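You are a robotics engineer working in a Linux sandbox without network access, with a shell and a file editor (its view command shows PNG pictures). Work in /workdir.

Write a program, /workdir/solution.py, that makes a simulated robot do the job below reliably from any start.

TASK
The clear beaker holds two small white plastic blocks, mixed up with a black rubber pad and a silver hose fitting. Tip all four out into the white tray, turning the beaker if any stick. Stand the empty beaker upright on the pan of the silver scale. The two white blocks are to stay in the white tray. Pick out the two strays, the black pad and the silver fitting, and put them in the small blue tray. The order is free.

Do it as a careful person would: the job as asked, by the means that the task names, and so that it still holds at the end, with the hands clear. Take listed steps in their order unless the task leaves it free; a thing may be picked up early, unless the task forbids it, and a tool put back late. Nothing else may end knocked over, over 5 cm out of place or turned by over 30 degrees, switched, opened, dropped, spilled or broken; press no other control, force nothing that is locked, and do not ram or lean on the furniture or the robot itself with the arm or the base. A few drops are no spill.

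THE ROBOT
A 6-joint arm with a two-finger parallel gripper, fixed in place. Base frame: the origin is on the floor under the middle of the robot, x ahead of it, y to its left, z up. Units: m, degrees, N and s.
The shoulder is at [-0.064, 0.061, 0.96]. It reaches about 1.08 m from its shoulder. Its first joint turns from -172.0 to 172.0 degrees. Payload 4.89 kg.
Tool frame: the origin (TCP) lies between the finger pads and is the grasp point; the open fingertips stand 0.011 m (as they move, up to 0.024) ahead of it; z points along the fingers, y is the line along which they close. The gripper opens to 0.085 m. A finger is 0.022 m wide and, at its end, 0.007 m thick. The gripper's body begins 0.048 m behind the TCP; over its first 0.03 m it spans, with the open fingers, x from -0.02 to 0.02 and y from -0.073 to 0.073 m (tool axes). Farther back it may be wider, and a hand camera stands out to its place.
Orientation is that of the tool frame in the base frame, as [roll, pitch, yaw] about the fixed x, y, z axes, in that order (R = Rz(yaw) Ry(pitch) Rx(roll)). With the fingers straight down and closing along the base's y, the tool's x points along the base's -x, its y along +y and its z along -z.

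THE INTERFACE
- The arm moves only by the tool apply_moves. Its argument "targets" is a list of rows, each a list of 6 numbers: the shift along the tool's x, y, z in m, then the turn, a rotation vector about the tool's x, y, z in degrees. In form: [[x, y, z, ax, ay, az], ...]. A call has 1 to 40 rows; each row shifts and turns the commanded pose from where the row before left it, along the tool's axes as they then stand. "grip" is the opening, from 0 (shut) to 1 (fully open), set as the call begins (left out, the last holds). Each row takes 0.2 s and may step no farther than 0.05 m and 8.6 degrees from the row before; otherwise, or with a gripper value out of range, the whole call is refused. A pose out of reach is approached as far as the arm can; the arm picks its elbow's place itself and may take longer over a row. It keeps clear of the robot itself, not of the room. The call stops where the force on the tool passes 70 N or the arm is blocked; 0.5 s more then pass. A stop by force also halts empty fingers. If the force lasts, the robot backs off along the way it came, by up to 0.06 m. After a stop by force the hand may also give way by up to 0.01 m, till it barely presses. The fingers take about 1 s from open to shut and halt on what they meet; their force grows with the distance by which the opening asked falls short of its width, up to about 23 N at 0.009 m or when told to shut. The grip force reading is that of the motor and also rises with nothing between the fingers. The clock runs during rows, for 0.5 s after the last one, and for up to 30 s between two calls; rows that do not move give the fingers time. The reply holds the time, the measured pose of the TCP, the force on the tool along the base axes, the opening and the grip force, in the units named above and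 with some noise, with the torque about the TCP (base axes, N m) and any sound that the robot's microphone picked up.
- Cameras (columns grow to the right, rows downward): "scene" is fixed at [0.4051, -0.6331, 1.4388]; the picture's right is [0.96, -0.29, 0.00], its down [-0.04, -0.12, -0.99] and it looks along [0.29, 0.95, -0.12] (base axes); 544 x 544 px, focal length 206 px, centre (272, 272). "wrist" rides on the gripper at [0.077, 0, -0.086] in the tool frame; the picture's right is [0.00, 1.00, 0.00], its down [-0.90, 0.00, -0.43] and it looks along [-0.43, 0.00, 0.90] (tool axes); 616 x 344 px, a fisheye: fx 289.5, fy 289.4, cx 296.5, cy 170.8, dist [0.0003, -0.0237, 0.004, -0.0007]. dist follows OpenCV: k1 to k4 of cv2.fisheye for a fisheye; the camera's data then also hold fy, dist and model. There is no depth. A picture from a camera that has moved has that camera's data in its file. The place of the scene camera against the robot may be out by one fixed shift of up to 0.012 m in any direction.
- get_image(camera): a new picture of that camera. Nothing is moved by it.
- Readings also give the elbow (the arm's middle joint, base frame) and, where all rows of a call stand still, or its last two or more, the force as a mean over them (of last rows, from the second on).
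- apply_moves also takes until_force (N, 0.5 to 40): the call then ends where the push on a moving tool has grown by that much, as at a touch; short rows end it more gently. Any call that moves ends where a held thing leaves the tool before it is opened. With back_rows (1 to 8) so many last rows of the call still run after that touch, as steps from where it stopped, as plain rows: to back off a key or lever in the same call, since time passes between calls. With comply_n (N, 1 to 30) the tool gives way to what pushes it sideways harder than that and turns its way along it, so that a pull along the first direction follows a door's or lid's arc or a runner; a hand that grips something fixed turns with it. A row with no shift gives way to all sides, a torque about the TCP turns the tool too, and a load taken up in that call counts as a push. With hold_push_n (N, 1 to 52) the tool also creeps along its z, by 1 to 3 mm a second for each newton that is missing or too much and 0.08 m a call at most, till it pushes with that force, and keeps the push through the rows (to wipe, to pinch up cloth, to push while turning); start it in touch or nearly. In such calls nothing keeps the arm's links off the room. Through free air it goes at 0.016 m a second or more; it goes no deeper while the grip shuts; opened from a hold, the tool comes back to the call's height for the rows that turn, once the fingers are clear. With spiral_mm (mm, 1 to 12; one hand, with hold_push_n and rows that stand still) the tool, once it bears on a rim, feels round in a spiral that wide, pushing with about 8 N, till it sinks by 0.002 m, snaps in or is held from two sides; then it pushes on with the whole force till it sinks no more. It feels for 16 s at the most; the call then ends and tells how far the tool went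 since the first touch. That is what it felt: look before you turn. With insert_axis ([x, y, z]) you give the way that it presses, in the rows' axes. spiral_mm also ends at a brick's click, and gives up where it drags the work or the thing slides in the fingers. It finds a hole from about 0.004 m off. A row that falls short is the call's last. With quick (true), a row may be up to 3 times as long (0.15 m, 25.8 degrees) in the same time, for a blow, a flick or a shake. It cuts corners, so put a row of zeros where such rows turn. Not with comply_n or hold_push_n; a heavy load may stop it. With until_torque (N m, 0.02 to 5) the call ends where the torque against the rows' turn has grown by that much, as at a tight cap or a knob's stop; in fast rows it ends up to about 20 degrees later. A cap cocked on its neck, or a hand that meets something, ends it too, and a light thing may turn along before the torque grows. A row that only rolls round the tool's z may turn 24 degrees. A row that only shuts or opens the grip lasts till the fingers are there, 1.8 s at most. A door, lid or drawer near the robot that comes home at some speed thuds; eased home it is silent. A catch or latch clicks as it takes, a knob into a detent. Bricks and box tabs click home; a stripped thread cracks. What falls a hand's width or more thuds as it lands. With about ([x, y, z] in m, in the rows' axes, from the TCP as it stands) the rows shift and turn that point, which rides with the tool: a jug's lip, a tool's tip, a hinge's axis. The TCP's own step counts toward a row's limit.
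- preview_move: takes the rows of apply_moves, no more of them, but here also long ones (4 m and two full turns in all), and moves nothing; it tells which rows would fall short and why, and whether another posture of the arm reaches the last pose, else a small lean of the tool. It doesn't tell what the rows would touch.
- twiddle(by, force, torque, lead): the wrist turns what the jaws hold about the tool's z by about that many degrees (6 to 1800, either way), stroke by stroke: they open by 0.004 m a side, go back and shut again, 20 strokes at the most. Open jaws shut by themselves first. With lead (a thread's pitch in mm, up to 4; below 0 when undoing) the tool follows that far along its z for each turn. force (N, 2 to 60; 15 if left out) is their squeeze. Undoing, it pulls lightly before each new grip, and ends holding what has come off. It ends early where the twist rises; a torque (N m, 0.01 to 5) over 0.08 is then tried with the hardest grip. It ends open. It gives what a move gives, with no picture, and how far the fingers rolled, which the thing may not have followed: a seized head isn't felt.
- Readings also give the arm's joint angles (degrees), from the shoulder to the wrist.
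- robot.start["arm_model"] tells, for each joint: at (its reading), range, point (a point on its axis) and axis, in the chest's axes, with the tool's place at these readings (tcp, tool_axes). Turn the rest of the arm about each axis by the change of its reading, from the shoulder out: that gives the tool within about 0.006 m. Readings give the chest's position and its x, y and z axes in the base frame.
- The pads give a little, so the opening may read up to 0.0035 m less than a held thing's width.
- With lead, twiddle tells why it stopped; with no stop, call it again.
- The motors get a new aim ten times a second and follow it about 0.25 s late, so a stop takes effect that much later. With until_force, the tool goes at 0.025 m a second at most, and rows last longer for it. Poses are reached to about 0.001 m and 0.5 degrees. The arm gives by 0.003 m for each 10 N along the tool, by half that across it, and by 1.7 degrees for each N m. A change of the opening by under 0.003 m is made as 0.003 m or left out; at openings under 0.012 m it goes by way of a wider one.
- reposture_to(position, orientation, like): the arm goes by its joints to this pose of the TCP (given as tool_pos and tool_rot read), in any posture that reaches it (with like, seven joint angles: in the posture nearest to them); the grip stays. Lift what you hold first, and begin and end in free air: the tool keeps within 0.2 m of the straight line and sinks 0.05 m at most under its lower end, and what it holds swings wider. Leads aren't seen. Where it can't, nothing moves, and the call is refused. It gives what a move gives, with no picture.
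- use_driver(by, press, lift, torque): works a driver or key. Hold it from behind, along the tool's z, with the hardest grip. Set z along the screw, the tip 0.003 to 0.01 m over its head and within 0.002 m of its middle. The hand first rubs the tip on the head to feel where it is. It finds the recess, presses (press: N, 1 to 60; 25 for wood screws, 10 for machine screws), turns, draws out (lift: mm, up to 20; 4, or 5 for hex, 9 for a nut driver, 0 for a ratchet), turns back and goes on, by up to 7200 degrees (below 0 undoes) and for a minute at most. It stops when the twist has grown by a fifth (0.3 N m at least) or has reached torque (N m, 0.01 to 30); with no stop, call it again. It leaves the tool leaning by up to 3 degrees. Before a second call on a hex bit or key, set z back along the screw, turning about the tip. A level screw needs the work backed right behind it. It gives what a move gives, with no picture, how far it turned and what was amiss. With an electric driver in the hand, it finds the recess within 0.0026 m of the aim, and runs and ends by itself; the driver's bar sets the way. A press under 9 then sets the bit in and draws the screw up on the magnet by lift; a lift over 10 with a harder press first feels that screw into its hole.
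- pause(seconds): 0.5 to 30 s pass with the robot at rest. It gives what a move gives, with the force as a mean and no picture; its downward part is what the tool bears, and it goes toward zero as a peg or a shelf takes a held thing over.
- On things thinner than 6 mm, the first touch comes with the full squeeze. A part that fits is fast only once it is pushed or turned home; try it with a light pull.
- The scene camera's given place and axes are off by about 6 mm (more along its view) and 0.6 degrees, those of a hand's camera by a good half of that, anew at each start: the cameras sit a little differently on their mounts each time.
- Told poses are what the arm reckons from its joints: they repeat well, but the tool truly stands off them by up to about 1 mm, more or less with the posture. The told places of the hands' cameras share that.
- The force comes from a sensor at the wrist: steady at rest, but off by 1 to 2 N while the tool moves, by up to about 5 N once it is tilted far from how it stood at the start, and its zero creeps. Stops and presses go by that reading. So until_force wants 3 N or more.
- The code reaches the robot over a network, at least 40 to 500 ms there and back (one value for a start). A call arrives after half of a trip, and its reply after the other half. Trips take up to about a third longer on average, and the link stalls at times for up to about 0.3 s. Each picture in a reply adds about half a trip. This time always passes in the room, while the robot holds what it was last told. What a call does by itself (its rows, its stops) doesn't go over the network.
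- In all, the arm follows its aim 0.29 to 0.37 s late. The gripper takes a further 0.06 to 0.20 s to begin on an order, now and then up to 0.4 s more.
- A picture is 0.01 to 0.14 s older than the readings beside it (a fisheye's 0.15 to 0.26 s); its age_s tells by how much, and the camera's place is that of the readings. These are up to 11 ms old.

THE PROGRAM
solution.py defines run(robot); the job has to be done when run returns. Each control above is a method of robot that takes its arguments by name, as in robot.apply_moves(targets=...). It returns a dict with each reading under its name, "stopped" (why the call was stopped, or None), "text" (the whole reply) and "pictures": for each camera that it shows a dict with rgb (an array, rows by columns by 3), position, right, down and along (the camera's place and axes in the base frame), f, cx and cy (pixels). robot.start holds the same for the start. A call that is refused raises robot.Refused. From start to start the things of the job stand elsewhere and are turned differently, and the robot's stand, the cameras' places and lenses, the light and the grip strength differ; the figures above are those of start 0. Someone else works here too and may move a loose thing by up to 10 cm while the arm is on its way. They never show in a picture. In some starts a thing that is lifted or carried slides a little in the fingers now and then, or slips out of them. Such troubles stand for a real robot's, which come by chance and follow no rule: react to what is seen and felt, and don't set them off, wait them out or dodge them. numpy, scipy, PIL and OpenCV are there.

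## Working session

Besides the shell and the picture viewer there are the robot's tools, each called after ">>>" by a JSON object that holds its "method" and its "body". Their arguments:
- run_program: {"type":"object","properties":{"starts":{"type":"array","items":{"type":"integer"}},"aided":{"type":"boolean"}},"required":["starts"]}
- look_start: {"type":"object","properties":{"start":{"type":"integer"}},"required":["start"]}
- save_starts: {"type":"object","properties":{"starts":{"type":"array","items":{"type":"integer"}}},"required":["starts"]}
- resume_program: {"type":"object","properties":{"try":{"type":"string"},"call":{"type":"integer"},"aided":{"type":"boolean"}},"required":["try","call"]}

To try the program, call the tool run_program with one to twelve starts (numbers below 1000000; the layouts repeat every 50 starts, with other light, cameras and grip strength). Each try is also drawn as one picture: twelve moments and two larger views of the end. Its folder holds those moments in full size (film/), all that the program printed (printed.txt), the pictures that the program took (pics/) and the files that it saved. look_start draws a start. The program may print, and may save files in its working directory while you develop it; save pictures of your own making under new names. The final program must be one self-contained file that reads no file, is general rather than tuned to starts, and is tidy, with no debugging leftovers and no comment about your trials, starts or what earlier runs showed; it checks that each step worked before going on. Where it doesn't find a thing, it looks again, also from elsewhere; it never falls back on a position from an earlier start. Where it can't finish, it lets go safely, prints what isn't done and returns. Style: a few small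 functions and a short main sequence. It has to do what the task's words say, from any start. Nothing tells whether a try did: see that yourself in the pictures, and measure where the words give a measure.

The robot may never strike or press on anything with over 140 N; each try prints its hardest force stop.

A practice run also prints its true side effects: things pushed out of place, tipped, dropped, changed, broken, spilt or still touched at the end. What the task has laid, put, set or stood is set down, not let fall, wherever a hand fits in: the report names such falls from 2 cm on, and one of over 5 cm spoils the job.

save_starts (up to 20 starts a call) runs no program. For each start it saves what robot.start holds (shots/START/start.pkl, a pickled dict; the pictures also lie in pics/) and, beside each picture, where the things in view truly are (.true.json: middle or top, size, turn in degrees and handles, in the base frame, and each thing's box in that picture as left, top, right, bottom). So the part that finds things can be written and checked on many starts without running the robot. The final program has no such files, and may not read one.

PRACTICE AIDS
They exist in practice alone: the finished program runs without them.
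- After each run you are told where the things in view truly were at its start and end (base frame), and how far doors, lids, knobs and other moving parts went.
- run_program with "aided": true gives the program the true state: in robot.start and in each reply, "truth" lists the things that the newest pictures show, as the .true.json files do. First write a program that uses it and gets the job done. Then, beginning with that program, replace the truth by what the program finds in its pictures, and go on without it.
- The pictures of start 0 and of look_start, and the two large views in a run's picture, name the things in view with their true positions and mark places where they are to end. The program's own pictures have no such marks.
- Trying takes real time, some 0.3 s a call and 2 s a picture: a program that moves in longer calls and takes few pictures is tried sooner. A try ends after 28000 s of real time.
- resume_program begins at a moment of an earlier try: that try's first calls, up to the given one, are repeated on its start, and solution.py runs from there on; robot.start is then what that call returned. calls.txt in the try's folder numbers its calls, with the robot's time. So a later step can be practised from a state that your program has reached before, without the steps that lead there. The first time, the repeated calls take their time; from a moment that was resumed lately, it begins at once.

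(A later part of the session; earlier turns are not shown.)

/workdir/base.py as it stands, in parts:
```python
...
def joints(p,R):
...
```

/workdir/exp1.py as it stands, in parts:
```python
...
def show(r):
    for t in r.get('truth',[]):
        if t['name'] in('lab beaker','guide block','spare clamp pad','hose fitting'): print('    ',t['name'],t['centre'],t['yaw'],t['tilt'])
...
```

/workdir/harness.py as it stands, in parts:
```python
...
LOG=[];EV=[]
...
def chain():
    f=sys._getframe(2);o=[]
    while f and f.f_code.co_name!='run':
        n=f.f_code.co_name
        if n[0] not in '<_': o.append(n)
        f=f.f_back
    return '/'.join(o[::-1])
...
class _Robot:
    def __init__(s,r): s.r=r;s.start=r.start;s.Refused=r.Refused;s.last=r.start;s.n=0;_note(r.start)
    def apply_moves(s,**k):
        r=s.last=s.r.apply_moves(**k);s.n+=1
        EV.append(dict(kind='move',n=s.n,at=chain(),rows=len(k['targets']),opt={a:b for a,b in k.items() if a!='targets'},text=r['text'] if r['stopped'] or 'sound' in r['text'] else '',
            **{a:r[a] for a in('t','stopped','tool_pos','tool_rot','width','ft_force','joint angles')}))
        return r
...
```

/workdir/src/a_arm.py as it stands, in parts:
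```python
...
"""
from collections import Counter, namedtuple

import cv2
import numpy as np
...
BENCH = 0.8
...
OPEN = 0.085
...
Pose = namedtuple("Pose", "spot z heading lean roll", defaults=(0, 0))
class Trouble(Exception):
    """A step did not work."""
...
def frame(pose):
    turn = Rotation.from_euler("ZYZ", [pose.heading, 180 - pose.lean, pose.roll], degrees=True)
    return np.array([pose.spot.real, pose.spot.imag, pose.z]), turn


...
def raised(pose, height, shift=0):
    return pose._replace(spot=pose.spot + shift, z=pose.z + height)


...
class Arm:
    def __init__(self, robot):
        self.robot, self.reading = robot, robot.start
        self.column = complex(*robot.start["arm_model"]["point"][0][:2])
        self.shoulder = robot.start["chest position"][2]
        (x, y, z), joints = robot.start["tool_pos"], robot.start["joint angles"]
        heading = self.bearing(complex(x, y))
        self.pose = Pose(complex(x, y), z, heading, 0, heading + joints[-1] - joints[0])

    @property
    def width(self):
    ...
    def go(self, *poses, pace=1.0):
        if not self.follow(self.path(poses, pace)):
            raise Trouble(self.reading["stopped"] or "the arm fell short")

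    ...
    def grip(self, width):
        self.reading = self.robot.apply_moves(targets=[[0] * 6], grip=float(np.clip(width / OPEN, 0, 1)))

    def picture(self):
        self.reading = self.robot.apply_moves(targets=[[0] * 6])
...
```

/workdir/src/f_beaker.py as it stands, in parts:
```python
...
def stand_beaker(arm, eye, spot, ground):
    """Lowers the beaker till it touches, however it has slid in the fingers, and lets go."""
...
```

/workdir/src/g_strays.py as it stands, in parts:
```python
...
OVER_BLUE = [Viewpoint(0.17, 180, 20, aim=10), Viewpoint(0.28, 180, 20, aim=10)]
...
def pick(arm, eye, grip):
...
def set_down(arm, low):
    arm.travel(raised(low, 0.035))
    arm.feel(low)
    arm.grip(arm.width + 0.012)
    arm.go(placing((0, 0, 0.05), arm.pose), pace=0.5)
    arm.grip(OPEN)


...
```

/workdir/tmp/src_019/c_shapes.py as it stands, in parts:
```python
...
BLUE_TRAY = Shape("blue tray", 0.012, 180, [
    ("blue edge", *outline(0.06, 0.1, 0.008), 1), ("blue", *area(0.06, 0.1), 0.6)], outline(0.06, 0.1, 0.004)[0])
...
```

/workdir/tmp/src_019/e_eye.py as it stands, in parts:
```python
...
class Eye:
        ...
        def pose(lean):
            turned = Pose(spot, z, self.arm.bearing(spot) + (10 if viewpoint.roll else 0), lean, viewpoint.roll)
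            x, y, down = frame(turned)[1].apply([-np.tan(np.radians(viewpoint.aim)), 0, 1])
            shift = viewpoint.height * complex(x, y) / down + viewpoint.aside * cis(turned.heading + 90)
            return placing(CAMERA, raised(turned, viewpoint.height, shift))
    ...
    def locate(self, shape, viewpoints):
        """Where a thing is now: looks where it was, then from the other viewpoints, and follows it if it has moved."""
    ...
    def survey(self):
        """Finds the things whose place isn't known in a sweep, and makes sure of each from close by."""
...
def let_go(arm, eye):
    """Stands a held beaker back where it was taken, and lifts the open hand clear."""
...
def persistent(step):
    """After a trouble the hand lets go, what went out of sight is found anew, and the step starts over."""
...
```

```bash
cd /workdir && cat src/c_shapes.py src/d_parts.py
```

```text
# Features of a flattened picture. Those with a direction are complex numbers along the normal;
# where its sign means nothing, the normal is squared.

def shade(rgb):
    return np.log(rgb.mean(2) + 20)


def blueness(rgb):
    return (rgb[..., 2] - rgb[..., 0]) / (rgb[..., 2] + rgb[..., 0] + 30)


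def slope(image, cell, faint):
    image = smooth(image, max(0.8, 0.0007 / cell))
    rise = (cv2.Sobel(image, -1, 1, 0) + 1j * cv2.Sobel(image, -1, 0, 1)) / 8
    return rise / np.hypot(abs(rise), faint)


def lines(image, cell, width):
    """Bright lines up to this wide."""
    image = smooth(image, max(0.5, 0.15 * width / cell))
    thin = cv2.morphologyEx(image, cv2.MORPH_TOPHAT, disc(max(2, width / cell)))
    thin = smooth(thin, max(0.8, 0.3 * width / cell))
    xx, yy, xy = (cv2.Sobel(thin, -1, *order) for order in ((2, 0), (0, 2), (1, 1)))
    normal = yy - xx - 2j * xy
    return normal / (abs(normal) + 1e-6) * thin ** 2 / (thin ** 2 + 0.03 ** 2) * (xx + yy < 0)


def patches(image, cell, width, low, high):
    """Patches up to this wide, from 0 where they stand out by low to 1 where they do by high."""
    image = smooth(image, max(0.6, 0.0005 / cell))
    size = 2 * round(width / cell / 2) + 1
    return np.clip((cv2.morphologyEx(image, cv2.MORPH_TOPHAT, np.ones((size, size))) - low) / (high - low), 0, 1)


FEATURES = {  # name: (power of the normal, function of the picture and its cell size)
    "pale": (0, lambda rgb, cell: (rgb.min(2) > 70) & (np.ptp(rgb, axis=2) < 0.3 * rgb.max(2))),
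    "blue": (0, lambda rgb, cell: (blueness(rgb) > 0.18) & (rgb[..., 2] > 100)),
    "black": (0, lambda rgb, cell: patches(-shade(rgb), cell, 0.024, 0.3, 0.8)),
    "collar": (0, lambda rgb, cell: patches(blueness(rgb), cell, 0.016, 0.1, 0.25)),
    "button": (0, lambda rgb, cell: patches(-shade(rgb), cell, 0.024, 0.05, 0.3)),
    "display": (0, lambda rgb, cell: patches((2 * rgb[..., 1] + 60) / (rgb[..., 0] + rgb[..., 2] + 60), cell, 0.04, 0.02, 0.05)),
    "bright edge": (1, lambda rgb, cell: slope(shade(rgb), cell, 0.005)),
    "dark edge": (1, lambda rgb, cell: slope(-shade(rgb), cell, 0.04)),
    "edge": (2, lambda rgb, cell: slope(shade(rgb), cell, 0.012) ** 2),
    "blue edge": (1, lambda rgb, cell: slope(blueness(rgb), cell, 0.02)),
    "dark line": (2, lambda rgb, cell: lines(-shade(rgb), cell, 0.004)),
    "bright line": (2, lambda rgb, cell: lines(shade(rgb), cell, 0.005)),
}


def outline(length, width, radius, centre=0):
    """Points round a rectangle with rounded corners, and their inward normals."""
    a, b, points, normals = length / 2 - radius, width / 2 - radius, [], []
    for k, corner in enumerate([a + 1j * b, -a + 1j * b, -a - 1j * b, a - 1j * b]):
        arc = cis(90 * (k + np.linspace(0, 1, int(radius / 0.0007) + 1, endpoint=False)))
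        side, out = np.arange(0, 2 * (a, b)[k % 2], 0.001), 1j ** (k + 1)
        points += [corner + radius * arc, corner + out * (radius + 1j * side)]
        normals += [-arc, np.full(len(side), -out)]
    return centre + np.concatenate(points), np.concatenate(normals)


def area(length, width, radius=0, centre=0):
    """Points that fill a rectangle with rounded corners; their normals mean nothing."""
    step = max(0.001, min(length, width) / 16)
    x, y = np.meshgrid(*(np.linspace(step - size, size - step, round(size / step)) / 2 for size in (length, width)))
    inside = np.hypot(np.maximum(abs(x) - length / 2 + radius, 0), np.maximum(abs(y) - width / 2 + radius, 0)) <= radius
    return centre + (x + 1j * y)[inside], np.ones(inside.sum())


# A shape lies at a height over its ground, looks the same again after a turn by its period, and shows
# each of its cues: (feature, points, normals, the mean support that counts as full). Fingers keep off its body.
Shape = namedtuple("Shape", "name height period cues body", defaults=[None])
Found = namedtuple("Found", "spot yaw score shape ground", defaults=[BENCH])

BEAKER = Shape("beaker", 0.094, 1, [
    ("dark line", *outline(0.069, 0.069, 0.0345), 1), ("pale", *area(0.069, 0.069, 0.0345), 0.6)])
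WHITE_TRAY = Shape("white tray", 0.035, 180, [
    ("bright line", *outline(0.136, 0.116, 0.008), 1), ("edge", *outline(0.132, 0.112, 0.006), 0.5),
    ("pale", *area(0.136, 0.116), 0.75)], np.r_[outline(0.134, 0.114, 0.004)[0], outline(0.14, 0.12, 0.004)[0]])
BLUE_TRAY = Shape("blue tray", 0.012, 180, [
    ("blue edge", *outline(0.06, 0.1, 0.008), 1), ("blue", *area(0.06, 0.1), 0.6)], outline(0.06, 0.1, 0.004)[0])
SCALE = Shape("scale", 0.018, 360, [
    ("edge", *outline(0.167, 0.217, 0.018), 1), ("pale", *area(0.167, 0.217), 0.75),
    ("display", *area(0.06, 0.024, 0, -0.086j), 0.45), ("button", *area(0.016, 0.016, 0.008, 0.055 - 0.086j), 0.5)])


def evidence(views, features, centre, count, cell, z):
    """Feature maps of a level square round the centre, each point taken from its nearest views."""
    steps = np.arange(-count, count + 1) * cell
    x, y = np.meshgrid(centre.real + steps, centre.imag + steps)
    points = np.dstack([x, y, np.full_like(x, z)])
    sums, weights = dict.fromkeys(features, 0), 1e-9
    for view in views:
        rgb, seen = view.flat(points)
        weight = ndimage.minimum_filter(seen, 5) / np.sum((points - view.origin) ** 2, -1) ** 6
        weights = weights + weight
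        for name in features:
            sums[name] = sums[name] + weight * FEATURES[name][1](rgb, cell)
    return x + 1j * y, {name: np.complex64(sums[name] / weights) for name in features}


def turned(cue, yaw, cell):
    feature, points, normals, full = cue
    return points * cis(yaw) / cell, (normals * cis(yaw)) ** FEATURES[feature][0] / (len(points) * full)


def score_map(maps, shape, yaw, cell, margin):
    score = 1
    for cue in shape.cues:
        offsets, weights = turned(cue, yaw, cell)
        kernel = np.zeros((2 * margin + 1, 2 * margin + 1), np.complex64)
        np.add.at(kernel, (np.int32(offsets.imag + margin + 0.5), np.int32(offsets.real + margin + 0.5)), weights)
        support = sum(cv2.filter2D(part(maps[cue[0]]).copy(), -1, smooth(part(kernel).copy(), 0.6))
                      for part in (np.real, np.imag) if part(kernel).any())
        score = score * np.clip(support, 0, 1)
    return score


def refine(maps, shape, column, row, yaw, cell):
    """The best pose near this one (in cells and degrees), and its score."""
    def misfit(pose):
        score = 1
        for cue in shape.cues:
            offsets, weights = turned(cue, pose[2], cell)
            values = ndimage.map_coordinates(maps[cue[0]], [pose[1] + offsets.imag, pose[0] + offsets.real], order=1)
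            score *= np.clip(np.vdot(weights, values).real, 0, 1)
        return -score
    start = np.array([column, row, yaw], float)
    fit = optimize.minimize(misfit, start, method="Nelder-Mead",
                            options={"initial_simplex": [start, *(start + np.diag([1, 1, 2]))], "xatol": 0.05})
    return *fit.x, -fit.fun


def match(views, shape, centre, radius, cell, ground=BENCH, allowed=lambda spots: True):
    """The likeliest places of a shape within the radius round the centre, the best first."""
    size = max(abs(cue[1]).max() for cue in shape.cues)
    margin = int(size / cell) + 3
    spots, maps = evidence(views, {cue[0] for cue in shape.cues}, centre, int(radius / cell) + margin, cell,
                           ground + shape.height)
    best, yaws, within = np.zeros(spots.shape), np.zeros(spots.shape), (abs(spots - centre) < radius) & allowed(spots)
    for yaw in np.arange(0, shape.period, np.clip(0.4 / size, 3, 12)):
        score = score_map(maps, shape, yaw, cell, margin) * within
        yaws[score > best], best = yaw, np.maximum(best, score)
    peaks = sorted(np.argwhere((best == ndimage.maximum_filter(best, margin)) & (best > 0)), key=lambda p: -best[tuple(p)])
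    fits = [refine(maps, shape, column, row, yaws[row, column], cell) for row, column in peaks[:6]]
    return sorted((Found(spots[0, 0] + cell * complex(x, y), yaw, score, shape, ground) for x, y, yaw, score in fits),
                  key=lambda found: -found.score)


# The small parts, lying and standing. The x of a lying stray runs along its axis. A fitting that stands
# on its collar shows as a faint hexagon from above, and as a crescent of that collar from the side.
ROUND, UPRIGHT = area(0.014, 0.014, 0.007), area(0.017, 0.017, 0.0085)[0]
FLAT, ARC = 0.007 + 1j * np.linspace(-0.003, 0.003, 7), cis(np.linspace(-70, 70, 21))
HEXAGON = [("edge", np.r_[FLAT, -FLAT] * cis(angle), np.full(14, cis(angle)), 1.15) for angle in (0, 60, 120)]
CRESCENT = [("collar", 0.0055 * ARC, ARC, 0.8), ("dark edge", 0.007 * ARC, -ARC, 1), ("pale", *area(0.004, 0.008, 0, -0.005), 1.5)]
FITTING = [
    Shape("fitting", 0.007, 360, [("collar", *area(0.003, 0.012, 0, 0.01), 0.6), ("black", *area(0.01, 0.011, 0, 0.003), 0.8),
                                  ("dark edge", *outline(0.014, 0.0125, 0.001, 0.0045), 1)], area(0.0235, 0.0165)[0]),
    Shape("fitting", 0.023, 1, [("collar", *area(0.013, 0.013, 0.0065), 1)], UPRIGHT),
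    Shape("fitting", 0.023, 60, [*HEXAGON, ("pale", *ROUND, 0.9)], UPRIGHT),
    Shape("fitting", 0.001, 360, CRESCENT, UPRIGHT)]
PAD = [
    Shape("pad", 0.006, 360, [("black", *area(0.008, 0.013, 0.002), 1), ("dark edge", *outline(0.009, 0.014, 0.002), 1),
                              ("edge", *outline(0.02, 0.004, 0.001, 0.0155), 0.6)],
          np.r_[area(0.01, 0.015, 0.002)[0], area(0.021, 0.004, 0, 0.015)[0]]),
    Shape("pad", 0.009, 1, [("black", *ROUND, 1.1), ("dark edge", *outline(0.014, 0.014, 0.007), 1.2)], area(0.015, 0.015, 0.0075)[0])]
BLOCK = [
    Shape("block", height, 180, [("bright edge", *outline(*size, 0.0005), 1), ("pale", *area(*size), 1)],
          area(*np.add(size, 0.001))[0])
    for height, size in ((0.010, (0.018, 0.016)), (0.017, (0.017, 0.010)))]
KINDS = {"fitting": (FITTING, 0.35), "pad": (PAD, 0.5), "block": (BLOCK, 0.77)}  # with the least score
INSIDE = 0.066 + 0.056j


def footprint(part):
    return part.spot + part.shape.body * cis(part.yaw)


def is_upright(part):
    return part.shape.body is UPRIGHT or part.shape.period == 1


def box_distance(points, half):
    """How far points lie outside a box round the origin; below 0 inside it."""
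    x, y = abs(points.real) - half.real, abs(points.imag) - half.imag
    return np.hypot(np.maximum(x, 0), np.maximum(y, 0)) + np.minimum(np.maximum(x, y), 0)


def room_in(tray, points):
    return -box_distance((points - tray.spot) / cis(tray.yaw), INSIDE)


def lacking(names, parts):
    return list((Counter(names) - Counter(part.shape.name for part in parts)).elements())


def parts_in(view, tray, names, known=()):
    """The known parts, and as many of the other named ones as show in the white tray."""
    parts = list(known)
    for name in dict.fromkeys(lacking(names, known)):
        shapes, least = KINDS[name]
        found = [f for shape in shapes for f in match([view], shape, tray.spot, 0.085, 0.0006, TRAY_FLOOR,
                                                      lambda spots: room_in(tray, spots) > 0.002)]
        for part in sorted(found, key=lambda f: -f.score):
            free = all(abs(footprint(other) - part.spot).min() > 0.002 for other in parts)
            if name in lacking(names, parts) and part.score > least and free and room_in(tray, footprint(part)).min() > -0.004:
                parts.append(part)
    return parts


def covered_in(view, tray):
    """The square millimetres of the blue tray's floor that something covers."""
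    spots = tray.spot + np.add.outer(np.arange(-44, 45) * 1j, np.arange(-24, 25)) * 0.001 * cis(tray.yaw)
    rgb = view.flat(np.dstack([spots.real, spots.imag, np.full(spots.shape, TRAY_FLOOR + 0.005)]))[0]
    red, green, blue = np.moveaxis(rgb, -1, 0)
    grey, dark = blueness(rgb) < 0.6 * np.median(blueness(rgb)), blue < 0.45 * np.median(blue)
    teal = (green - red) / (abs(blue - red) + 1)
    return spots[ndimage.binary_opening(grey | dark | (teal > np.median(teal) + 0.15))]


# ---------------------------------------------------------------- choosing a grip or a drag

FINGER = 0.012 + 0.011j  # its thickness above the very tip, and half its width
STEM = Shape("pad", 0.03, 1, [], area(0.004, 0.004, 0.002)[0])
Grip = namedtuple("Grip", "merit spot angle width opening height part")
Drag = namedtuple("Drag", "spot angle closing opening", defaults=[0])


def obstacles_for(part, things, tall=False):
    return np.concatenate([footprint(thing) for thing in things
                           if thing is not part and (not tall or thing.shape.height > 0.015 or is_upright(thing))])


def pinches(part, obstacles, height):
    """Ways to pinch a part with the fingertips at this height; the merit is about the room that they have."""
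    body = footprint(part) - part.spot
    for angle in part.yaw + np.arange(0, 180, 6):
        own, others = body / cis(angle), (obstacles - part.spot) / cis(angle)
        skew = 0 if is_upright(part) else abs(np.sin(np.radians(2 * (angle - part.yaw))))
        for aside in np.linspace(-0.024, 0.024, 33):
            between, held = (own.real[abs(own.imag - aside) < reach] for reach in (0.0125, 0.005))
            if not len(held) or np.ptp(held) < 0.9 * np.ptp(between):
                continue
            middle, width = complex((between.min() + between.max()) / 2, aside), np.ptp(between)
            flaws = 0.1 * abs(aside) + 0.15 * (width - 0.014) + 0.002 * skew + 0.12 * (height - 0.002)
            for gap in (0.002, 0.003, 0.0045):
                room = box_distance(others - middle, FINGER + width / 2 + gap).min()
                yield Grip(min(room, gap) + 0.1 * min(room, 0.01) - flaws, part.spot + middle * cis(angle), angle,
                           width, width + 2 * gap, height, part)


def grips(part, things):
    """All grips on a part, the best first; a standing pad can be taken by its stem, over the flat things."""
    choices = list(pinches(part, obstacles_for(part, things), 0.002))
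    if part.shape is PAD[1]:
        choices += pinches(part._replace(shape=STEM), obstacles_for(part, things, tall=True), 0.018)
    return sorted(choices, key=lambda grip: -grip.merit)


def best_grips(parts, things, least):
    """The best grip on each of the parts that has a good enough one."""
    best = [grips(part, things)[0] for part in parts]
    return sorted((grip for grip in best if grip.merit > least), key=lambda grip: -grip.merit)


def free_spot(grip, parts, tray):
    """Where in the tray the fingers can set a part down, as far as may be from the other parts."""
    others = np.array([part.spot for part in parts if part is not grip.part])
    spots = [spot for spot in tray.spot + area(0.08, 0.06)[0] * cis(tray.yaw)
             if box_distance((footprint(tray) - spot) / cis(grip.angle), FINGER + grip.width / 2 + 0.006).min() > 0.005]
    return max(spots, key=lambda spot: abs(others - spot).min())


def rolls(fitting, obstacles, angle):
    """Ways to roll a lying fitting with a fingertip on its round end only, for it would slip on the hexagon."""
    for along, opening in ((0.007, 0), (-0.0075, 0.016)):
        for spot in fitting.spot + along * cis(fitting.yaw) + np.arange(-0.005, 0.009, 0.001) * cis(angle):
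            if box_distance((obstacles - spot) / cis(fitting.yaw), FINGER + opening / 2).min() > 0.0005:
                yield Drag(spot, angle, fitting.yaw, opening)


def drags(part, things, tray):
    """Ways to draw a part toward the tray's middle by its top, with the fingertips clear of the walls."""
    inward = np.angle(tray.spot - part.spot, deg=True)
    rolling = inward if is_upright(part) else inward + wrap(part.yaw + 90 - inward, 180)
    if part.shape is FITTING[0]:
        yield from list(rolls(part, obstacles_for(part, things, tall=True), rolling))[:1]
    local, limit = (part.spot - tray.spot) / cis(tray.yaw), INSIDE - FINGER - 0.002 - 0.002j
    clipped = complex(np.clip(local.real, -limit.real, limit.real), np.clip(local.imag, -limit.imag, limit.imag))
    along_wall = tray.yaw + 90 * (INSIDE.real - abs(local.real) < INSIDE.imag - abs(local.imag))
    for angle in (rolling, inward, inward + 45, inward - 45):
        yield Drag(tray.spot + clipped * cis(tray.yaw), angle, along_wall)
```

```bash
cd /workdir && cat src/e_eye.py src/f_beaker.py
```

```text
# ---------------------------------------------------------------- finding things

# A viewpoint: the camera's height over the thing, the tool's roll and least lean, how far the thing is
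# to the side, and the angle between the fingers and the line of sight.
Viewpoint = namedtuple("Viewpoint", "height roll lean aside aim", defaults=(0, 0, 0, 18))
SURE = 0.35
REACHES = [(BLUE_TRAY, 1.12), (SCALE, 0.96), (WHITE_TRAY, 0.93), (BEAKER, 0.85)]


class Eye:
    """Looks with the hand camera and keeps where the things were last seen."""

    def __init__(self, arm):
        self.arm, self.places = arm, {}
        self.shift = self.clear = self.last = self.earlier = None

    def view(self):
        picture, clear = self.arm.picture(), self.clear.copy()
        if self.arm.width < OPEN - 0.005:
            clear[185:] = False
        if self.arm.has_beaker:
            clear[:, round(picture["cx"]) - 100:round(picture["cx"]) + 100] = False
        return View(picture, self.shift, clear)

    def sweep(self, bearings, lean):
        """Pictures of the room in front of the robot, from high up."""
        arm, pictures = self.arm, []
        arm.grip(OPEN)
        for bearing in sorted(bearings, reverse=bool(arm.bearing(arm.pose.spot) > np.mean(bearings))):
            arm.travel(Pose(arm.column + 0.45 * cis(bearing), BENCH + 0.4, bearing, lean), BENCH + 0.3)
            pictures.append(arm.picture())
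        if self.shift is None:
            self.shift, self.clear = calibrate(pictures, *arm.measured())
        return [View(picture, self.shift, self.clear) for picture in pictures]

    def look(self, spot, z, viewpoint):
        def pose(lean):
            turned = Pose(spot, z, self.arm.bearing(spot) + (10 if viewpoint.roll else 0), lean, viewpoint.roll)
            x, y, down = frame(turned)[1].apply([-np.tan(np.radians(viewpoint.aim)), 0, 1])
            shift = viewpoint.height * complex(x, y) / down + viewpoint.aside * cis(turned.heading + 90)
            return placing(CAMERA, raised(turned, viewpoint.height, shift))
        self.arm.travel(self.arm.least_lean(map(pose, range(viewpoint.lean, 56, 5))))
        return self.view()

    def locate(self, shape, viewpoints):
        """Where a thing is now: looks where it was, then from the other viewpoints, and follows it if it has moved."""
        guess = self.places.pop(shape.name)
        for viewpoint in viewpoints:
            for _ in range(3):
                self.last = self.look(guess.spot, guess.ground + shape.height, viewpoint)
                found = match([self.last], shape, guess.spot, 0.13, 0.0015, guess.ground)
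                if not found or found[0].score < SURE * 0.7:
                    break
                moved, guess = abs(found[0].spot - guess.spot) > 0.025, found[0]
                if not moved and guess.score > SURE:
                    self.places[shape.name] = guess
                    return guess
                if not moved:
                    break
        raise Trouble(f"the {shape.name} is not where it was")

    def confirms(self, guess):
        self.places[guess.shape.name] = guess
        try:
            return self.locate(guess.shape, [Viewpoint(0.3)])
        except Trouble:
            return None

    def survey(self):
        """Finds the things whose place isn't known in a sweep, and makes sure of each from close by."""
        for bearings, lean in ((range(-75, 76, 25), 5), (range(-88, 89, 25), 20)):
            wanted = [(shape, reach) for shape, reach in REACHES if shape.name not in self.places]
            views = self.sweep(bearings, lean) if wanted else []
            self.earlier = self.earlier or views
            missing = [shape.name for shape, reach in wanted if not any(map(
                self.confirms, match(views, shape, self.arm.column, reach, 0.003, allowed=lambda spots: spots.real > -0.05)[:3]))]
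        if missing:
            raise Trouble(f"the {' and the '.join(missing)} did not show")


def let_go(arm, eye):
    """Stands a held beaker back where it was taken, and lifts the open hand clear."""
    if arm.has_beaker:
        arm.go(raised(arm.pose, 0.03))
        stand_beaker(arm, eye, eye.places["beaker"].spot, eye.places["beaker"].ground)
    arm.go(raised(arm.pose, 0.08))
    arm.grip(OPEN)


def persistent(step):
    """After a trouble the hand lets go, what went out of sight is found anew, and the step starts over."""
    def attempts(arm, eye, *args):
        for tries_left in (3, 2, 1, 0):
            try:
                eye.survey()
                return step(arm, eye, *args)
            except Trouble:
                let_go(arm, eye)
                if not tries_left:
                    raise
    return attempts


# ---------------------------------------------------------------- the beaker

SLANT = 55  # the tool's lean while it holds the beaker upright
OVER_BEAKER = [Viewpoint(0.16), Viewpoint(0.25), Viewpoint(0.25, aside=0.1)]

# The way of the pouring lip: the beaker's tilt, how far the lip has gone ahead, its height over the bench.
LIP_DOWN = [(55, 0, 0.15), (80, 0, 0.075), (90, 0, 0.053), (99, 0, 0.038)]
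LIP_LOW = [(111, 0, 0.032), (117, 0.009, 0.026), (125, 0.011, 0.024), (135, 0.011, 0.032)]
LIP_SHAKE = [(150, 0.02, 0.05), (140, 0.02, 0.045)] * 3
LIP_UP = [(135, 0.015, 0.055), (105, 0.02, 0.085), (80, 0.02, 0.11), (55, 0.02, 0.16)]


def on_beaker(point, height):
    """A point of the held beaker in the tool frame; it is given from the middle of the base, x away from the hand."""
    return frame(Pose(0j, 0, 0, SLANT))[1].inv().apply([point.real + 0.004, point.imag, height - 0.066])


def beaker_at(arm, spot, z):
    """The pose that holds the beaker upright there, turned aside as far as the elbow needs."""
    for heading in arm.bearing(spot) - np.arange(15, 101, 5):
        if arm.radius(spot - 0.248 * cis(heading)) > 0.335:
            break
    return placing(on_beaker(0, 0), Pose(spot, z, heading, SLANT))


def past_beaker(arm, eye, shape):
    """Locates a thing beside the held beaker, first from the side that the arm comes from."""
    side = np.sign(arm.bearing(arm.pose.spot) - arm.bearing(eye.places[shape.name].spot)) or 1
    return eye.locate(shape, [Viewpoint(0.3, aside=0.22 * side), Viewpoint(0.3, aside=-0.22 * side)])


def check_hold(arm, eye):
    """Makes sure that the dark edge of the tilted beaker's base shows against the bench where it should."""
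    view, (position, turn) = eye.view(), arm.measured()
    heights = np.arange(-0.007, 0.0111, 0.0005)
    arcs = [turn.apply([on_beaker(point, z) for point in 0.0335 * cis(np.linspace(135, 225, 25))]) for z in heights]
    light = shade(view.flat(position + np.array(arcs))[0])
    depth = np.percentile(np.minimum(light[:-8], light[8:]) - light[4:-4], 65, axis=1).max()
    if depth < 0.3:
        raise Trouble("the beaker has slid in the fingers")
    return float(depth)


def shows_through_beaker(arm, eye, thing):
    """Whether a thing under the held beaker is still in place; the glass shrinks it toward the sides."""
    picture = arm.picture()
    rows, columns = np.indices(picture["rgb"].shape[:2], np.float32)
    columns -= picture["cx"]
    rgb = cv2.remap(picture["rgb"], picture["cx"] + columns / (1 + (columns / 175) ** 2), rows, cv2.INTER_LINEAR)
    found = match([View({**picture, "rgb": rgb}, eye.shift, eye.clear)], thing.shape, thing.spot, 0.05, 0.0015)
    return bool(found) and found[0].score > 0.3 and abs(found[0].spot - thing.spot) < 0.01


def take_beaker(arm, eye):
    arm.grip(OPEN)
    beaker = eye.locate(BEAKER, OVER_BEAKER)
    hold = beaker_at(arm, beaker.spot, beaker.ground)
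    before = placing((0, 0, 0.05), hold)
    arm.go(Pose(beaker.spot - 0.05 * cis(hold.heading), beaker.ground + 0.135, hold.heading, 30), before)
    if not arm.feel(hold, pace=0.12):
        arm.go(before)
        raise Trouble("a finger touched something beside the beaker")
    arm.grip(0)
    if not 0.06 < arm.width < 0.076:
        arm.grip(OPEN)
        raise Trouble("the fingers missed the beaker")
    arm.go(raised(hold, 0.085), raised(hold, 0.12)._replace(lean=25), pace=0.5)
    check_hold(arm, eye)


def stand_beaker(arm, eye, spot, ground):
    """Lowers the beaker till it touches, however it has slid in the fingers, and lets go."""
    down = beaker_at(arm, spot, ground)
    arm.travel(raised(down, 0.06), BENCH + (0.23 if abs(arm.pose.spot - spot) > 0.1 else 0))
    if arm.feel(raised(down, -0.028), pace=0.08):
        raise Trouble("the beaker did not touch down")
    arm.grip(OPEN)
    eye.places["beaker"] = eye.places["beaker"]._replace(spot=spot, ground=ground)
    back = placing((0, 0, 0.06), arm.pose)
    arm.go(back, raised(back, 0.08)._replace(lean=30))


def plan_pour(arm, eye, tray, stages, lift):
    """The poses of each stage, with the lip close to the near wall and the hand as nearly along the bench as may be."""
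    bearing = arm.bearing(tray.spot)
    for heading in bearing + np.clip(wrap(eye.places["scale"].yaw - bearing), -90, -60) - np.array([*range(0, 70, 7), -7, -14]):
        line = tray.spot - np.arange(0, 0.05, 0.001) * cis(heading)
        lip = line[room_in(tray, line) > 0.022][-1]
        plan = [[placing(on_beaker(0.035, 0.095), Pose(lip + ahead * cis(heading), BENCH + z + lift, heading, SLANT - tilt))
                 for tilt, ahead, z in stage] for stage in stages]
        if arm.reaches([raised(pose, 0, 0.02 * cis(bearing)) for pose in sum(plan, [])]) and arm.reaches(sum(plan, [])):
            return plan
    raise Trouble("the white tray is out of reach")


@persistent
def pour(arm, eye, shake=False):
    """Tips the beaker slowly over its far lip, low in the white tray, so that nothing bounces out."""
    if not arm.has_beaker:
        take_beaker(arm, eye)
    for _ in range(2):
        tray = past_beaker(arm, eye, WHITE_TRAY)
        down, low, out = plan_pour(arm, eye, tray, [LIP_DOWN, LIP_LOW, LIP_SHAKE * shake + LIP_UP], 0.018 * shake)
        arm.travel(down[0], BENCH + 0.2)
        if shows_through_beaker(arm, eye, tray):
            break
    check_hold(arm, eye)
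    arm.go(*down, pace=0.4)
    arm.go(*low, pace=0.06)
    arm.go(*out)


def pan_of(scale):
    return scale.spot + 0.017j * cis(scale.yaw)


def is_on_pan(eye):
    pan = pan_of(eye.locate(SCALE, [Viewpoint(0.3), Viewpoint(0.3, aside=0.1)]))
    return abs(eye.locate(BEAKER, OVER_BEAKER).spot - pan) < 0.03


@persistent
def weigh(arm, eye):
    if not arm.has_beaker:
        if is_on_pan(eye):
            return
        take_beaker(arm, eye)
    stand_beaker(arm, eye, pan_of(past_beaker(arm, eye, SCALE)), PAN)
    if not is_on_pan(eye):
        raise Trouble("the beaker is off the middle of the pan")
```

```bash
cd /workdir && cat src/g_strays.py src/h_main.py harness.py build.sh
```

```text
# ---------------------------------------------------------------- the strays

TIP = 0.0235  # how far the nearly shut fingertips stand ahead of the TCP
OVERHEAD = [Viewpoint(0.18, 180, 20), Viewpoint(0.24, 180, 25), Viewpoint(0.32)]
SIDEWAYS = [Viewpoint(0.2, 180, 20, 0.12), Viewpoint(0.2, 180, 45), Viewpoint(0.2, 180, 20, -0.12)]
OVER_BLUE = [Viewpoint(0.17, 180, 20, aim=10), Viewpoint(0.28, 180, 20, aim=10)]
STRAYS, BLOCKS = ["fitting", "pad"], ["block", "block"]


@persistent
def look_into_tray(arm, eye, names):
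    """The white tray and the named parts in it; looks from the sides for those that don't show from above."""
    arm.grip(OPEN)
    tray = eye.locate(WHITE_TRAY, OVERHEAD)
    parts = parts_in(eye.last, tray, names)
    for viewpoint in SIDEWAYS:
        if lacking(names, parts):
            parts = parts_in(eye.look(tray.spot, BENCH + WHITE_TRAY.height, viewpoint), tray, names, parts)
    return tray, parts


def is_on_bench(eye, part):
    """Whether a part lies where the bench was bare earlier, and shows at the same spot from another side."""
    maps = evidence(eye.earlier, ["black", "collar"], part.spot, 4, 0.002, BENCH + part.shape.height)[1]
    if max(values.real.max() for values in maps.values()) > 0.5:
        return False
    views = [eye.look(part.spot, BENCH, Viewpoint(0.22, 180, 20, aside)) for aside in (-0.07, 0.07)]
    again = [match([view], part.shape, part.spot, 0.004, 0.0006) for view in views]
    return all(found and found[0].score > 0.4 and abs(found[0].spot - part.spot) < 0.004 for found in again)


def find_lost(eye, names):
    """A stray that has fallen on the bench round the two trays."""
    white, blue = (eye.places[name].spot for name in ("white tray", "blue tray"))
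    for spot in np.linspace(white, blue, int(abs(blue - white) / 0.1) + 2):
        view = eye.look(spot, BENCH, OVERHEAD[1])
        found = [f for name in names for shape in KINDS[name][0] for f in match([view], shape, spot, 0.14, 0.0008)]
        for part in sorted(found, key=lambda f: -f.score):
            if part.score > 0.5 and is_on_bench(eye, part):
                return part
    raise Trouble(f"the {' and the '.join(names)} did not show")


def pointing_down(arm, eye, spot, angle, height):
    """The fingertips at a height over the spot, closing along the angle, the camera toward the bench's free front."""
    heading = arm.bearing(spot)
    away = heading + np.clip(wrap(eye.places["scale"].yaw + 90 - heading), -60, 60)
    roll = heading - away + wrap(away - angle - 90, 180)
    return arm.least_lean(placing((0, 0, TIP), Pose(spot, height, heading, lean, roll)) for lean in range(0, 31, 3))


def lower(arm, pose, opening):
    """Brings the fingers down into the tray; False if they touched something on the way."""
    arm.travel(raised(pose, 0.05), BENCH + 0.13)
    arm.grip(opening)
    arm.go(raised(pose, 0.034), pace=0.5)
    return arm.feel(pose) or arm.pose.z < pose.z + 0.004


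def drag_free(arm, eye, drag):
    """Lays a fingertip lightly on a part, and slides, rolls or topples it away from the wall."""
    if not lower(arm, pointing_down(arm, eye, drag.spot, drag.closing, TRAY_FLOOR + 0.003), drag.opening):
        arm.follow(arm.path([raised(arm.pose, 0, 0.025 * cis(drag.angle))], 0.07), hold_push_n=2)
    arm.go(raised(arm.pose, 0.05), pace=0.5)


def pick(arm, eye, grip):
    low = pointing_down(arm, eye, grip.spot, grip.angle, grip.part.ground + grip.height)
    if not lower(arm, low, grip.opening):
        raise Trouble("the fingers did not get down between the parts")
    arm.grip(0)
    if not 0.002 < arm.width < max(grip.width, 0.005) + 0.0013:
        arm.grip(arm.width + 0.006)
        raise Trouble("the fingers did not close on one part alone")
    arm.go(raised(low, 0.043), pace=0.4)
    return low


def set_down(arm, low):
    arm.travel(raised(low, 0.035))
    arm.feel(low)
    arm.grip(arm.width + 0.012)
    arm.go(placing((0, 0, 0.05), arm.pose), pace=0.5)
    arm.grip(OPEN)


def move_aside(arm, eye, grip, spot):
    set_down(arm, raised(pick(arm, eye, grip), 0, spot - grip.spot))


def move_to_blue(arm, eye, grip):
    """Sets the stray down in a free half of the blue tray, or back where it lay if that tray doesn't show."""
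    taken = pick(arm, eye, grip)
    position, turn = frame(taken)
    middle = footprint(grip.part).mean()
    held = turn.inv().apply([middle.real, middle.imag, grip.part.ground + 0.007] - position)
    try:
        blue = eye.locate(BLUE_TRAY, OVER_BLUE)
    except Trouble:
        set_down(arm, taken)
        raise
    covered = covered_in(eye.last, blue)
    spot = min(blue.spot + np.array([-0.021j, 0.021j]) * cis(blue.yaw),
               key=lambda s: max(np.sum(abs(covered - s) < 0.022), 30) - arm.radius(s))
    set_down(arm, arm.least_lean(placing(held, Pose(spot, TRAY_FLOOR + 0.008 + 0.00012 * lean, arm.bearing(spot) + 10, lean, 180))
                                 for lean in range(20, 56, 5)))


def moves(eye, strays, parts, tray):
    """What may be done next, the most promising first: take a stray, else make room for the fingers."""
    things = [*parts, tray, eye.places["blue tray"]]
    inside = [stray for stray in strays if stray in parts]
    near = [part for part in parts if part not in strays and any(abs(part.spot - s.spot) < 0.04 for s in inside)]
    yield from ((move_to_blue, grip) for grip in best_grips(strays, things, 0.001))
    yield from ((move_aside, grip, free_spot(grip, parts, tray)) for grip in best_grips(near, things, 0.0005))
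    yield from ((drag_free, drag) for turn in zip(*(drags(stray, things, tray) for stray in inside)) for drag in turn)
    yield from ((move_to_blue, grip) for stray in strays for grip in grips(stray, things) if grip.merit > -0.002)


@persistent
def covered_area(arm, eye):
    blue = eye.locate(BLUE_TRAY, OVER_BLUE)
    return len(covered_in(eye.last, blue))


def sort_strays(arm, eye):
    """A stray counts as moved once more of the blue tray's floor is covered than before."""
    left, covered, tried = list(STRAYS), 0, []
    for _ in range(10):
        tray, parts = look_into_tray(arm, eye, left + BLOCKS)
        strays = [part for part in parts if part.shape.name in left] or [find_lost(eye, left)]
        for action, move, *args in moves(eye, strays, parts, tray):
            if all(abs(move.spot - tray.spot - spot) > 0.003 or abs(wrap(move.angle - angle, 180)) > 12 for spot, angle in tried):
                break
        else:
            break
        tried.append((move.spot - tray.spot, move.angle))
        try:
            action(arm, eye, move, *args)
        except Trouble:
            let_go(arm, eye)
        if action is move_to_blue and (now := covered_area(arm, eye)) > covered + 60:
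            left.remove(move.part.shape.name)
            covered = now
        if not left:
            return
    raise Trouble(f"the {' and the '.join(left)} could not be moved")


# ---------------------------------------------------------------- the job

def pour_rest(arm, eye):
    if len(look_into_tray(arm, eye, STRAYS + BLOCKS)[1]) < 4:
        pour(arm, eye, True)
        weigh(arm, eye)


def check_blocks(arm, eye):
    if len(look_into_tray(arm, eye, BLOCKS)[1]) < 2:
        raise Trouble("a block does not show in the white tray")


def run(robot):
    arm = Arm(robot)
    eye = Eye(arm)
    steps = [("tip the beaker out", pour),
             ("stand it on the scale", weigh),
             ("get all four parts into the white tray", pour_rest),
             ("move the strays to the blue tray", sort_strays),
             ("leave just the two blocks in the white tray", check_blocks),
             ("leave the beaker on the pan", weigh)]
    try:
        while steps:
            steps[0][1](arm, eye)
            steps.pop(0)
        arm.go(raised(arm.pose, 0.1))
    except (Trouble, robot.Refused) as trouble:
        print(f"Stopped, because {trouble}. Not done:", "; ".join(name for name, _ in steps))


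# ======== dev harness (not part of the final program)
import pickle, sys, traceback
LOG=[];EV=[]
NAMES={'beaker':'lab beaker','white tray':'weighing tray','blue tray':'spacer tray','scale':'bench scale pan','pad':'spare clamp pad','fitting':'hose fitting','block':'guide block'}
TRUE={}
def chain():
    f=sys._getframe(2);o=[]
    while f and f.f_code.co_name!='run':
        n=f.f_code.co_name
        if n[0] not in '<_': o.append(n)
        f=f.f_back
    return '/'.join(o[::-1])
def _note(r):
    for k,n in NAMES.items():
        for t in r.get('truth',[]):
            if t['name']==n and (k=='scale' or 'centre' in t):
                p=t.get('centre',t.get('top'));s=complex(p[0],p[1])
                if k=='scale': s-=.017j*cis(t['yaw'])
                TRUE[k]=(s,t['yaw'])
class _Robot:
    def __init__(s,r): s.r=r;s.start=r.start;s.Refused=r.Refused;s.last=r.start;s.n=0;_note(r.start)
    def apply_moves(s,**k):
        r=s.last=s.r.apply_moves(**k);s.n+=1
        EV.append(dict(kind='move',n=s.n,at=chain(),rows=len(k['targets']),opt={a:b for a,b in k.items() if a!='targets'},text=r['text'] if r['stopped'] or 'sound' in r['text'] else '',
            **{a:r[a] for a in('t','stopped','tool_pos','tool_rot','width','ft_force','joint angles')}))
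        return r
    def get_image(s,camera):
        r=s.r.get_image(camera=camera);_note(r);s.n+=1;at=chain()
        LOG.append(dict(tag='fan' if 'sweep' in at else at,n=s.n,pic=r['pictures'][camera],truth=r.get('truth',[]),p=np.array(s.last['tool_pos']),
            R=Rotation.from_euler('xyz',s.last['tool_rot'],degrees=True).as_matrix(),width=s.last['width'],t=s.last['t']))
        return r
    def __getattr__(s,a): return getattr(s.r,a)
def _spy(name):
    f=globals()[name]
    def _g(*a,**k):
        e=dict(kind=name,at=chain(),pic=len(LOG)-1,args=[x for x in a if isinstance(x,(Grip,Drag,Found,float,int,complex,str))]);EV.append(e)
        try: e['out']=out=f(*a,**k)
        except Trouble as t: e['out']='Trouble '+str(t);raise
        return out
    globals()[name]=_g
_match=match
def match(views,shape,centre,radius,*a,**k):
    out=_match(views,shape,centre,radius,*a,**k)
    if shape.name in('beaker','white tray','blue tray','scale'):
        T=TRUE.get(shape.name);e=dict(kind='match',name=shape.name,at=chain(),pic=len(LOG)-1,nviews=len(views),out=[f[:3] for f in out],true=T,centre=centre,args=a[:2]);EV.append(e)
        if ASSIST and T and (not out or abs(out[0].spot-T[0])>(.03 if len(views)>1 else .008) or (len(views)==1 and out[0].score<SURE)):
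            e['assisted']=True;out=[Found(*T,.9,shape,a[1] if len(a)>1 else BENCH)]+out
    return out
for _n in('parts_in','pick','shove_apart','move_aside','drag_free','set_down','take_beaker','pour','stand_beaker','calibrate','check_hold','shows_through_beaker','find_lost','is_on_bench','covered_in','plan_pour','is_on_pan'):
    if _n in globals(): _spy(_n)
_let_go=let_go
def let_go(arm,eye):
    t=sys.exc_info()[1];print('trouble:',str(t)[:90]);EV.append(dict(kind='trouble',at=chain(),pic=len(LOG)-1,args=[],out=str(t)))
    _let_go(arm,eye)
_run=run
def run(robot):
    try: _run(_Robot(robot))
    except Exception: traceback.print_exc(file=sys.stdout)
    finally:
        def plain(x):
            if isinstance(x,Found) and x.shape.name=='fitting' and x.shape.period==60: return ('Found',*x[:3],x.shape.name,x.shape.height)
            if isinstance(x,Found): return ('Found',*x[:3],x.shape.name,x.shape.height)
            if isinstance(x,Grip): return ('Grip',*x[:-1],plain(x.part))
            if isinstance(x,Drag): return ('Drag',*x)
            if isinstance(x,dict): return {k:plain(v) for k,v in x.items()}
            if isinstance(x,(list,tuple)): return [plain(v) for v in x]
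            return x
        pickle.dump(LOG,open('log.pkl','wb'));pickle.dump(plain(EV),open('ev.pkl','wb'))
#!/bin/bash
# build.sh final | dev | assist
cd /workdir; cat src/[a-z]_*.py > solution.py
[ "$1" = dev ] && { echo "ASSIST=False" >> solution.py; cat harness.py >> solution.py; }
[ "$1" = assist ] && { echo "ASSIST=True" >> solution.py; cat harness.py >> solution.py; }
python -c "import solution" && wc -l solution.py
```

```bash
cd /workdir && rm -rf tmp/src_024 && cp -r src tmp/src_024 && python - <<'EOF'
import re
def sub(path, old, new):
    s=open(path).read(); assert s.count(old)==1,(path,old,s.count(old)); open(path,'w').write(s.replace(old,new))

sub('src/a_arm.py','from collections import Counter, namedtuple\n','from collections import Counter, namedtuple\nfrom contextlib import suppress\n')
sub('src/a_arm.py','''        self.pose = Pose(complex(x, y), z, heading, 0, heading + joints[-1] - joints[0])
''','''        self.pose = Pose(complex(x, y), z, heading, 0, heading + joints[-1] - joints[0])
        self.taken = None  # the pose at which the small part in the fingers was picked up
''')
sub('src/e_eye.py','''    """Stands a held beaker back where it was taken, and lifts the open hand clear."""
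    if arm.has_beaker:
        arm.go(raised(arm.pose, 0.03))
        stand_beaker(arm, eye, eye.places["beaker"].spot, eye.places["beaker"].ground)
    arm.go(raised(arm.pose, 0.08))
    arm.grip(OPEN)
''','''    """Puts a held thing back where it was taken, and lifts the open hand clear."""
    if arm.has_beaker:
        arm.go(raised(arm.pose, 0.03))
        stand_beaker(arm, eye, eye.places["beaker"].spot, eye.places["beaker"].ground)
    elif arm.taken and arm.width > 0.002:
        set_down(arm, arm.taken)
    arm.go(arm.pose._replace(z=max(arm.pose.z, BENCH + 0.17)))
    arm.grip(OPEN)
''')
sub('src/e_eye.py','''        for tries_left in (3, 2, 1, 0):
            try:
                eye.survey()
                return step(arm, eye, *args)
            except Trouble:
                let_go(arm, eye)
                if not tries_left:
                    raise
''','''        for attempt in range(ATTEMPTS):
            try:
                if attempt:
                    let_go(arm, eye)
                eye.survey()
                return step(arm, eye, *args)
            except Trouble:
                if attempt == ATTEMPTS - 1:
                    raise
''')
sub('src/e_eye.py','SURE = 0.35\n','SURE = 0.35\nATTEMPTS = 5\n')
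sub('src/a_arm.py','''        self.reading = self.robot.apply_moves(targets=[[0] * 6], grip=float(np.clip(width / OPEN, 0, 1)))
''','''        self.reading = self.robot.apply_moves(targets=[[0] * 6], grip=float(np.clip(width / OPEN, 0, 1)))
        self.taken = None
''')
sub('src/f_beaker.py','''    return float(depth)
''','')
sub('src/g_strays.py','''    arm.go(raised(low, 0.043), pace=0.4)
    return low
''','''    arm.taken = low
    arm.go(raised(low, 0.043), pace=0.4)
''')
sub('src/g_strays.py','''    set_down(arm, raised(pick(arm, eye, grip), 0, spot - grip.spot))
''','''    pick(arm, eye, grip)
    set_down(arm, raised(arm.taken, 0, spot - grip.spot))
''')
sub('src/g_strays.py','''    """Sets the stray down in a free half of the blue tray, or back where it lay if that tray doesn't show."""
    taken = pick(arm, eye, grip)
    position, turn = frame(taken)
''','''    """Sets the stray down in a free half of the blue tray."""
    pick(arm, eye, grip)
    position, turn = frame(arm.taken)
''')
sub('src/g_strays.py','''    try:
        blue = eye.locate(BLUE_TRAY, OVER_BLUE)
    except Trouble:
        set_down(arm, taken)
        raise
''','''    blue = eye.locate(BLUE_TRAY, OVER_BLUE)
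''')
sub('src/g_strays.py','for _ in range(10):','for _ in range(16):')
sub('src/g_strays.py','''        try:
            action(arm, eye, move, *args)
        except Trouble:
            let_go(arm, eye)
''','''        try:
            action(arm, eye, move, *args)
        except Trouble:
            persistent(let_go)(arm, eye)
''')
sub('src/h_main.py','''            steps.pop(0)
        arm.go(raised(arm.pose, 0.1))
    except (Trouble, robot.Refused) as trouble:
        print(f"Stopped, because {trouble}. Not done:", "; ".join(name for name, _ in steps))
''','''            steps.pop(0)
    except (Trouble, robot.Refused) as trouble:
        print(f"Stopped, because {trouble}. Not done:", "; ".join(name for name, _ in steps))
    with suppress(Trouble, robot.Refused):
        let_go(arm, eye)
''')
EOF
grep -n "persistent(let_go)" src/*.py
```

```text
src/g_strays.py:140:            persistent(let_go)(arm, eye)
```

```bash
cd /workdir && sed -i 's/persistent(let_go)(arm, eye)/let_go(arm, eye)/' src/g_strays.py && python - <<'EOF'
s=open('harness.py').read()
old=s[s.index('_let_go=let_go'):s.index('_run=run')]
new='''def _init(self,msg):
    Exception.__init__(self,msg);at=chain()
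    if 'confirms' not in at: print('trouble:',str(msg)[:90]);EV.append(dict(kind='trouble',at=at,pic=len(LOG)-1,args=[],out=str(msg)))
Trouble.__init__=_init
'''
open('harness.py','w').write(s.replace(old,new))
EOF
./build.sh dev && cat ev.py | head -60
```

```text
986 solution.py
from dev import *
def events(d): return pickle.load(open(d+'/ev.pkl','rb'))
def F(x):
    sh=[s for s in FITTING+PAD+BLOCK+[STEM,BEAKER,WHITE_TRAY,BLUE_TRAY,SCALE] if s.name==x[4] and s.height==x[5]][0]
    return Found(*x[1:4],sh)
def isa(x,k): return isinstance(x,(list,tuple)) and len(x) and isinstance(x[0],str) and x[0]==k
def story(d,full=False):
    E=events(d);[e.update(i=i) for i,e in enumerate(E)];print('\n==',d)
    for e in E:
        k=e['kind']
        if k=='move':
            if e['stopped'] or full and e['opt']: print(f"   #{e['n']} t{e['t']:.0f} {e['at']} {e['opt']} z{e['tool_pos'][2]:.4f} w{e['width']*1000:.1f} f{np.array(e['ft_force'])} {(e['stopped'] or '')[:60]}")
        elif k=='match':
            T=e['true'];o=e['out']
            if full or e.get('assisted'): print(f"   match {e['name']} pic{e['pic']} {'ASSIST' if e.get('assisted') else ''}",[(round(float(x[2]),2),round(abs(x[0]-T[0])*1000) if T else None) for x in o[:2]])
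        elif k=='parts_in':
            print(f"\n  parts pic{e['pic']}",' '.join(f"{x[4]}{x[5]*1000:.0f}:{x[3]:.2f}" for x in e.get('out',[])),end=';')
        elif k!='calibrate':
            g=[f"{x[7][4]} merit{x[1]*1000:.1f} w{x[4]*1000:.0f} o{x[5]*1000:.0f}" for x in e['args'] if isa(x,'Grip')]
            g+=["drag" for x in e['args'] if isa(x,'Drag')]
            o=e.get('out')
            if not isinstance(o,str):
                if k=='covered_in': o=len(o)
                if k=='plan_pour': o=round(o[0][0][2]-np.angle(o[0][0][0]-.06,deg=True))
                if k=='check_hold': o=round(o,2)
                if k=='pick': o=[round(m['width']*1000,1) for m in E[e['i']:] if m['kind']=='move' and m['opt'].get('grip')==0][0]
            if o is not None or g or full: print(' ',k,*g,'' if o is None else o,end=';' if not full else '\n')
def trays(d,which=None):
    E=events(d);L=load(d);cal=[e for e in E if e['kind']=='calibrate'][0]['out'];ims=[];lab=[]
    for i,e in enumerate(E):
        if e['kind']=='parts_in':
            nxt=[x for x in E[i+1:] if x['kind'] in('pick','drag_free','shove_apart','parts_in')][:1]
            gs=[(Grip if isa(x,'Grip') else Drag)(*x[1:]) for n in nxt for x in n['args'] if isa(x,'Grip') or isa(x,'Drag')]
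            tray=F([x for x in e['args'] if isa(x,'Found')][0])
            ims.append(draw_parts(View(L[e['pic']]['pic'],*cal),tray,[F(x) for x in e['out']],gs,cell=.0005))
            lab.append(f"{d.split('start')[-1]} p{e['pic']} "+(f"{nxt[0]['kind']} {nxt[0].get('out') if isinstance(nxt[0].get('out'),str) else ''}"[:42] if nxt and nxt[0]['kind']!='parts_in' else ''))
    return ims[:which],lab[:which]
if __name__=='__main__':
    ims=[];lab=[]
    for d in sys.argv[2:]:
        story(d,'f' in sys.argv[1])
        if 'p' in sys.argv[1]:
            a,b=trays(d);ims+=a;lab+=b
    if ims: sheet(ims,'tmp/a.jpg',5,lab)
```

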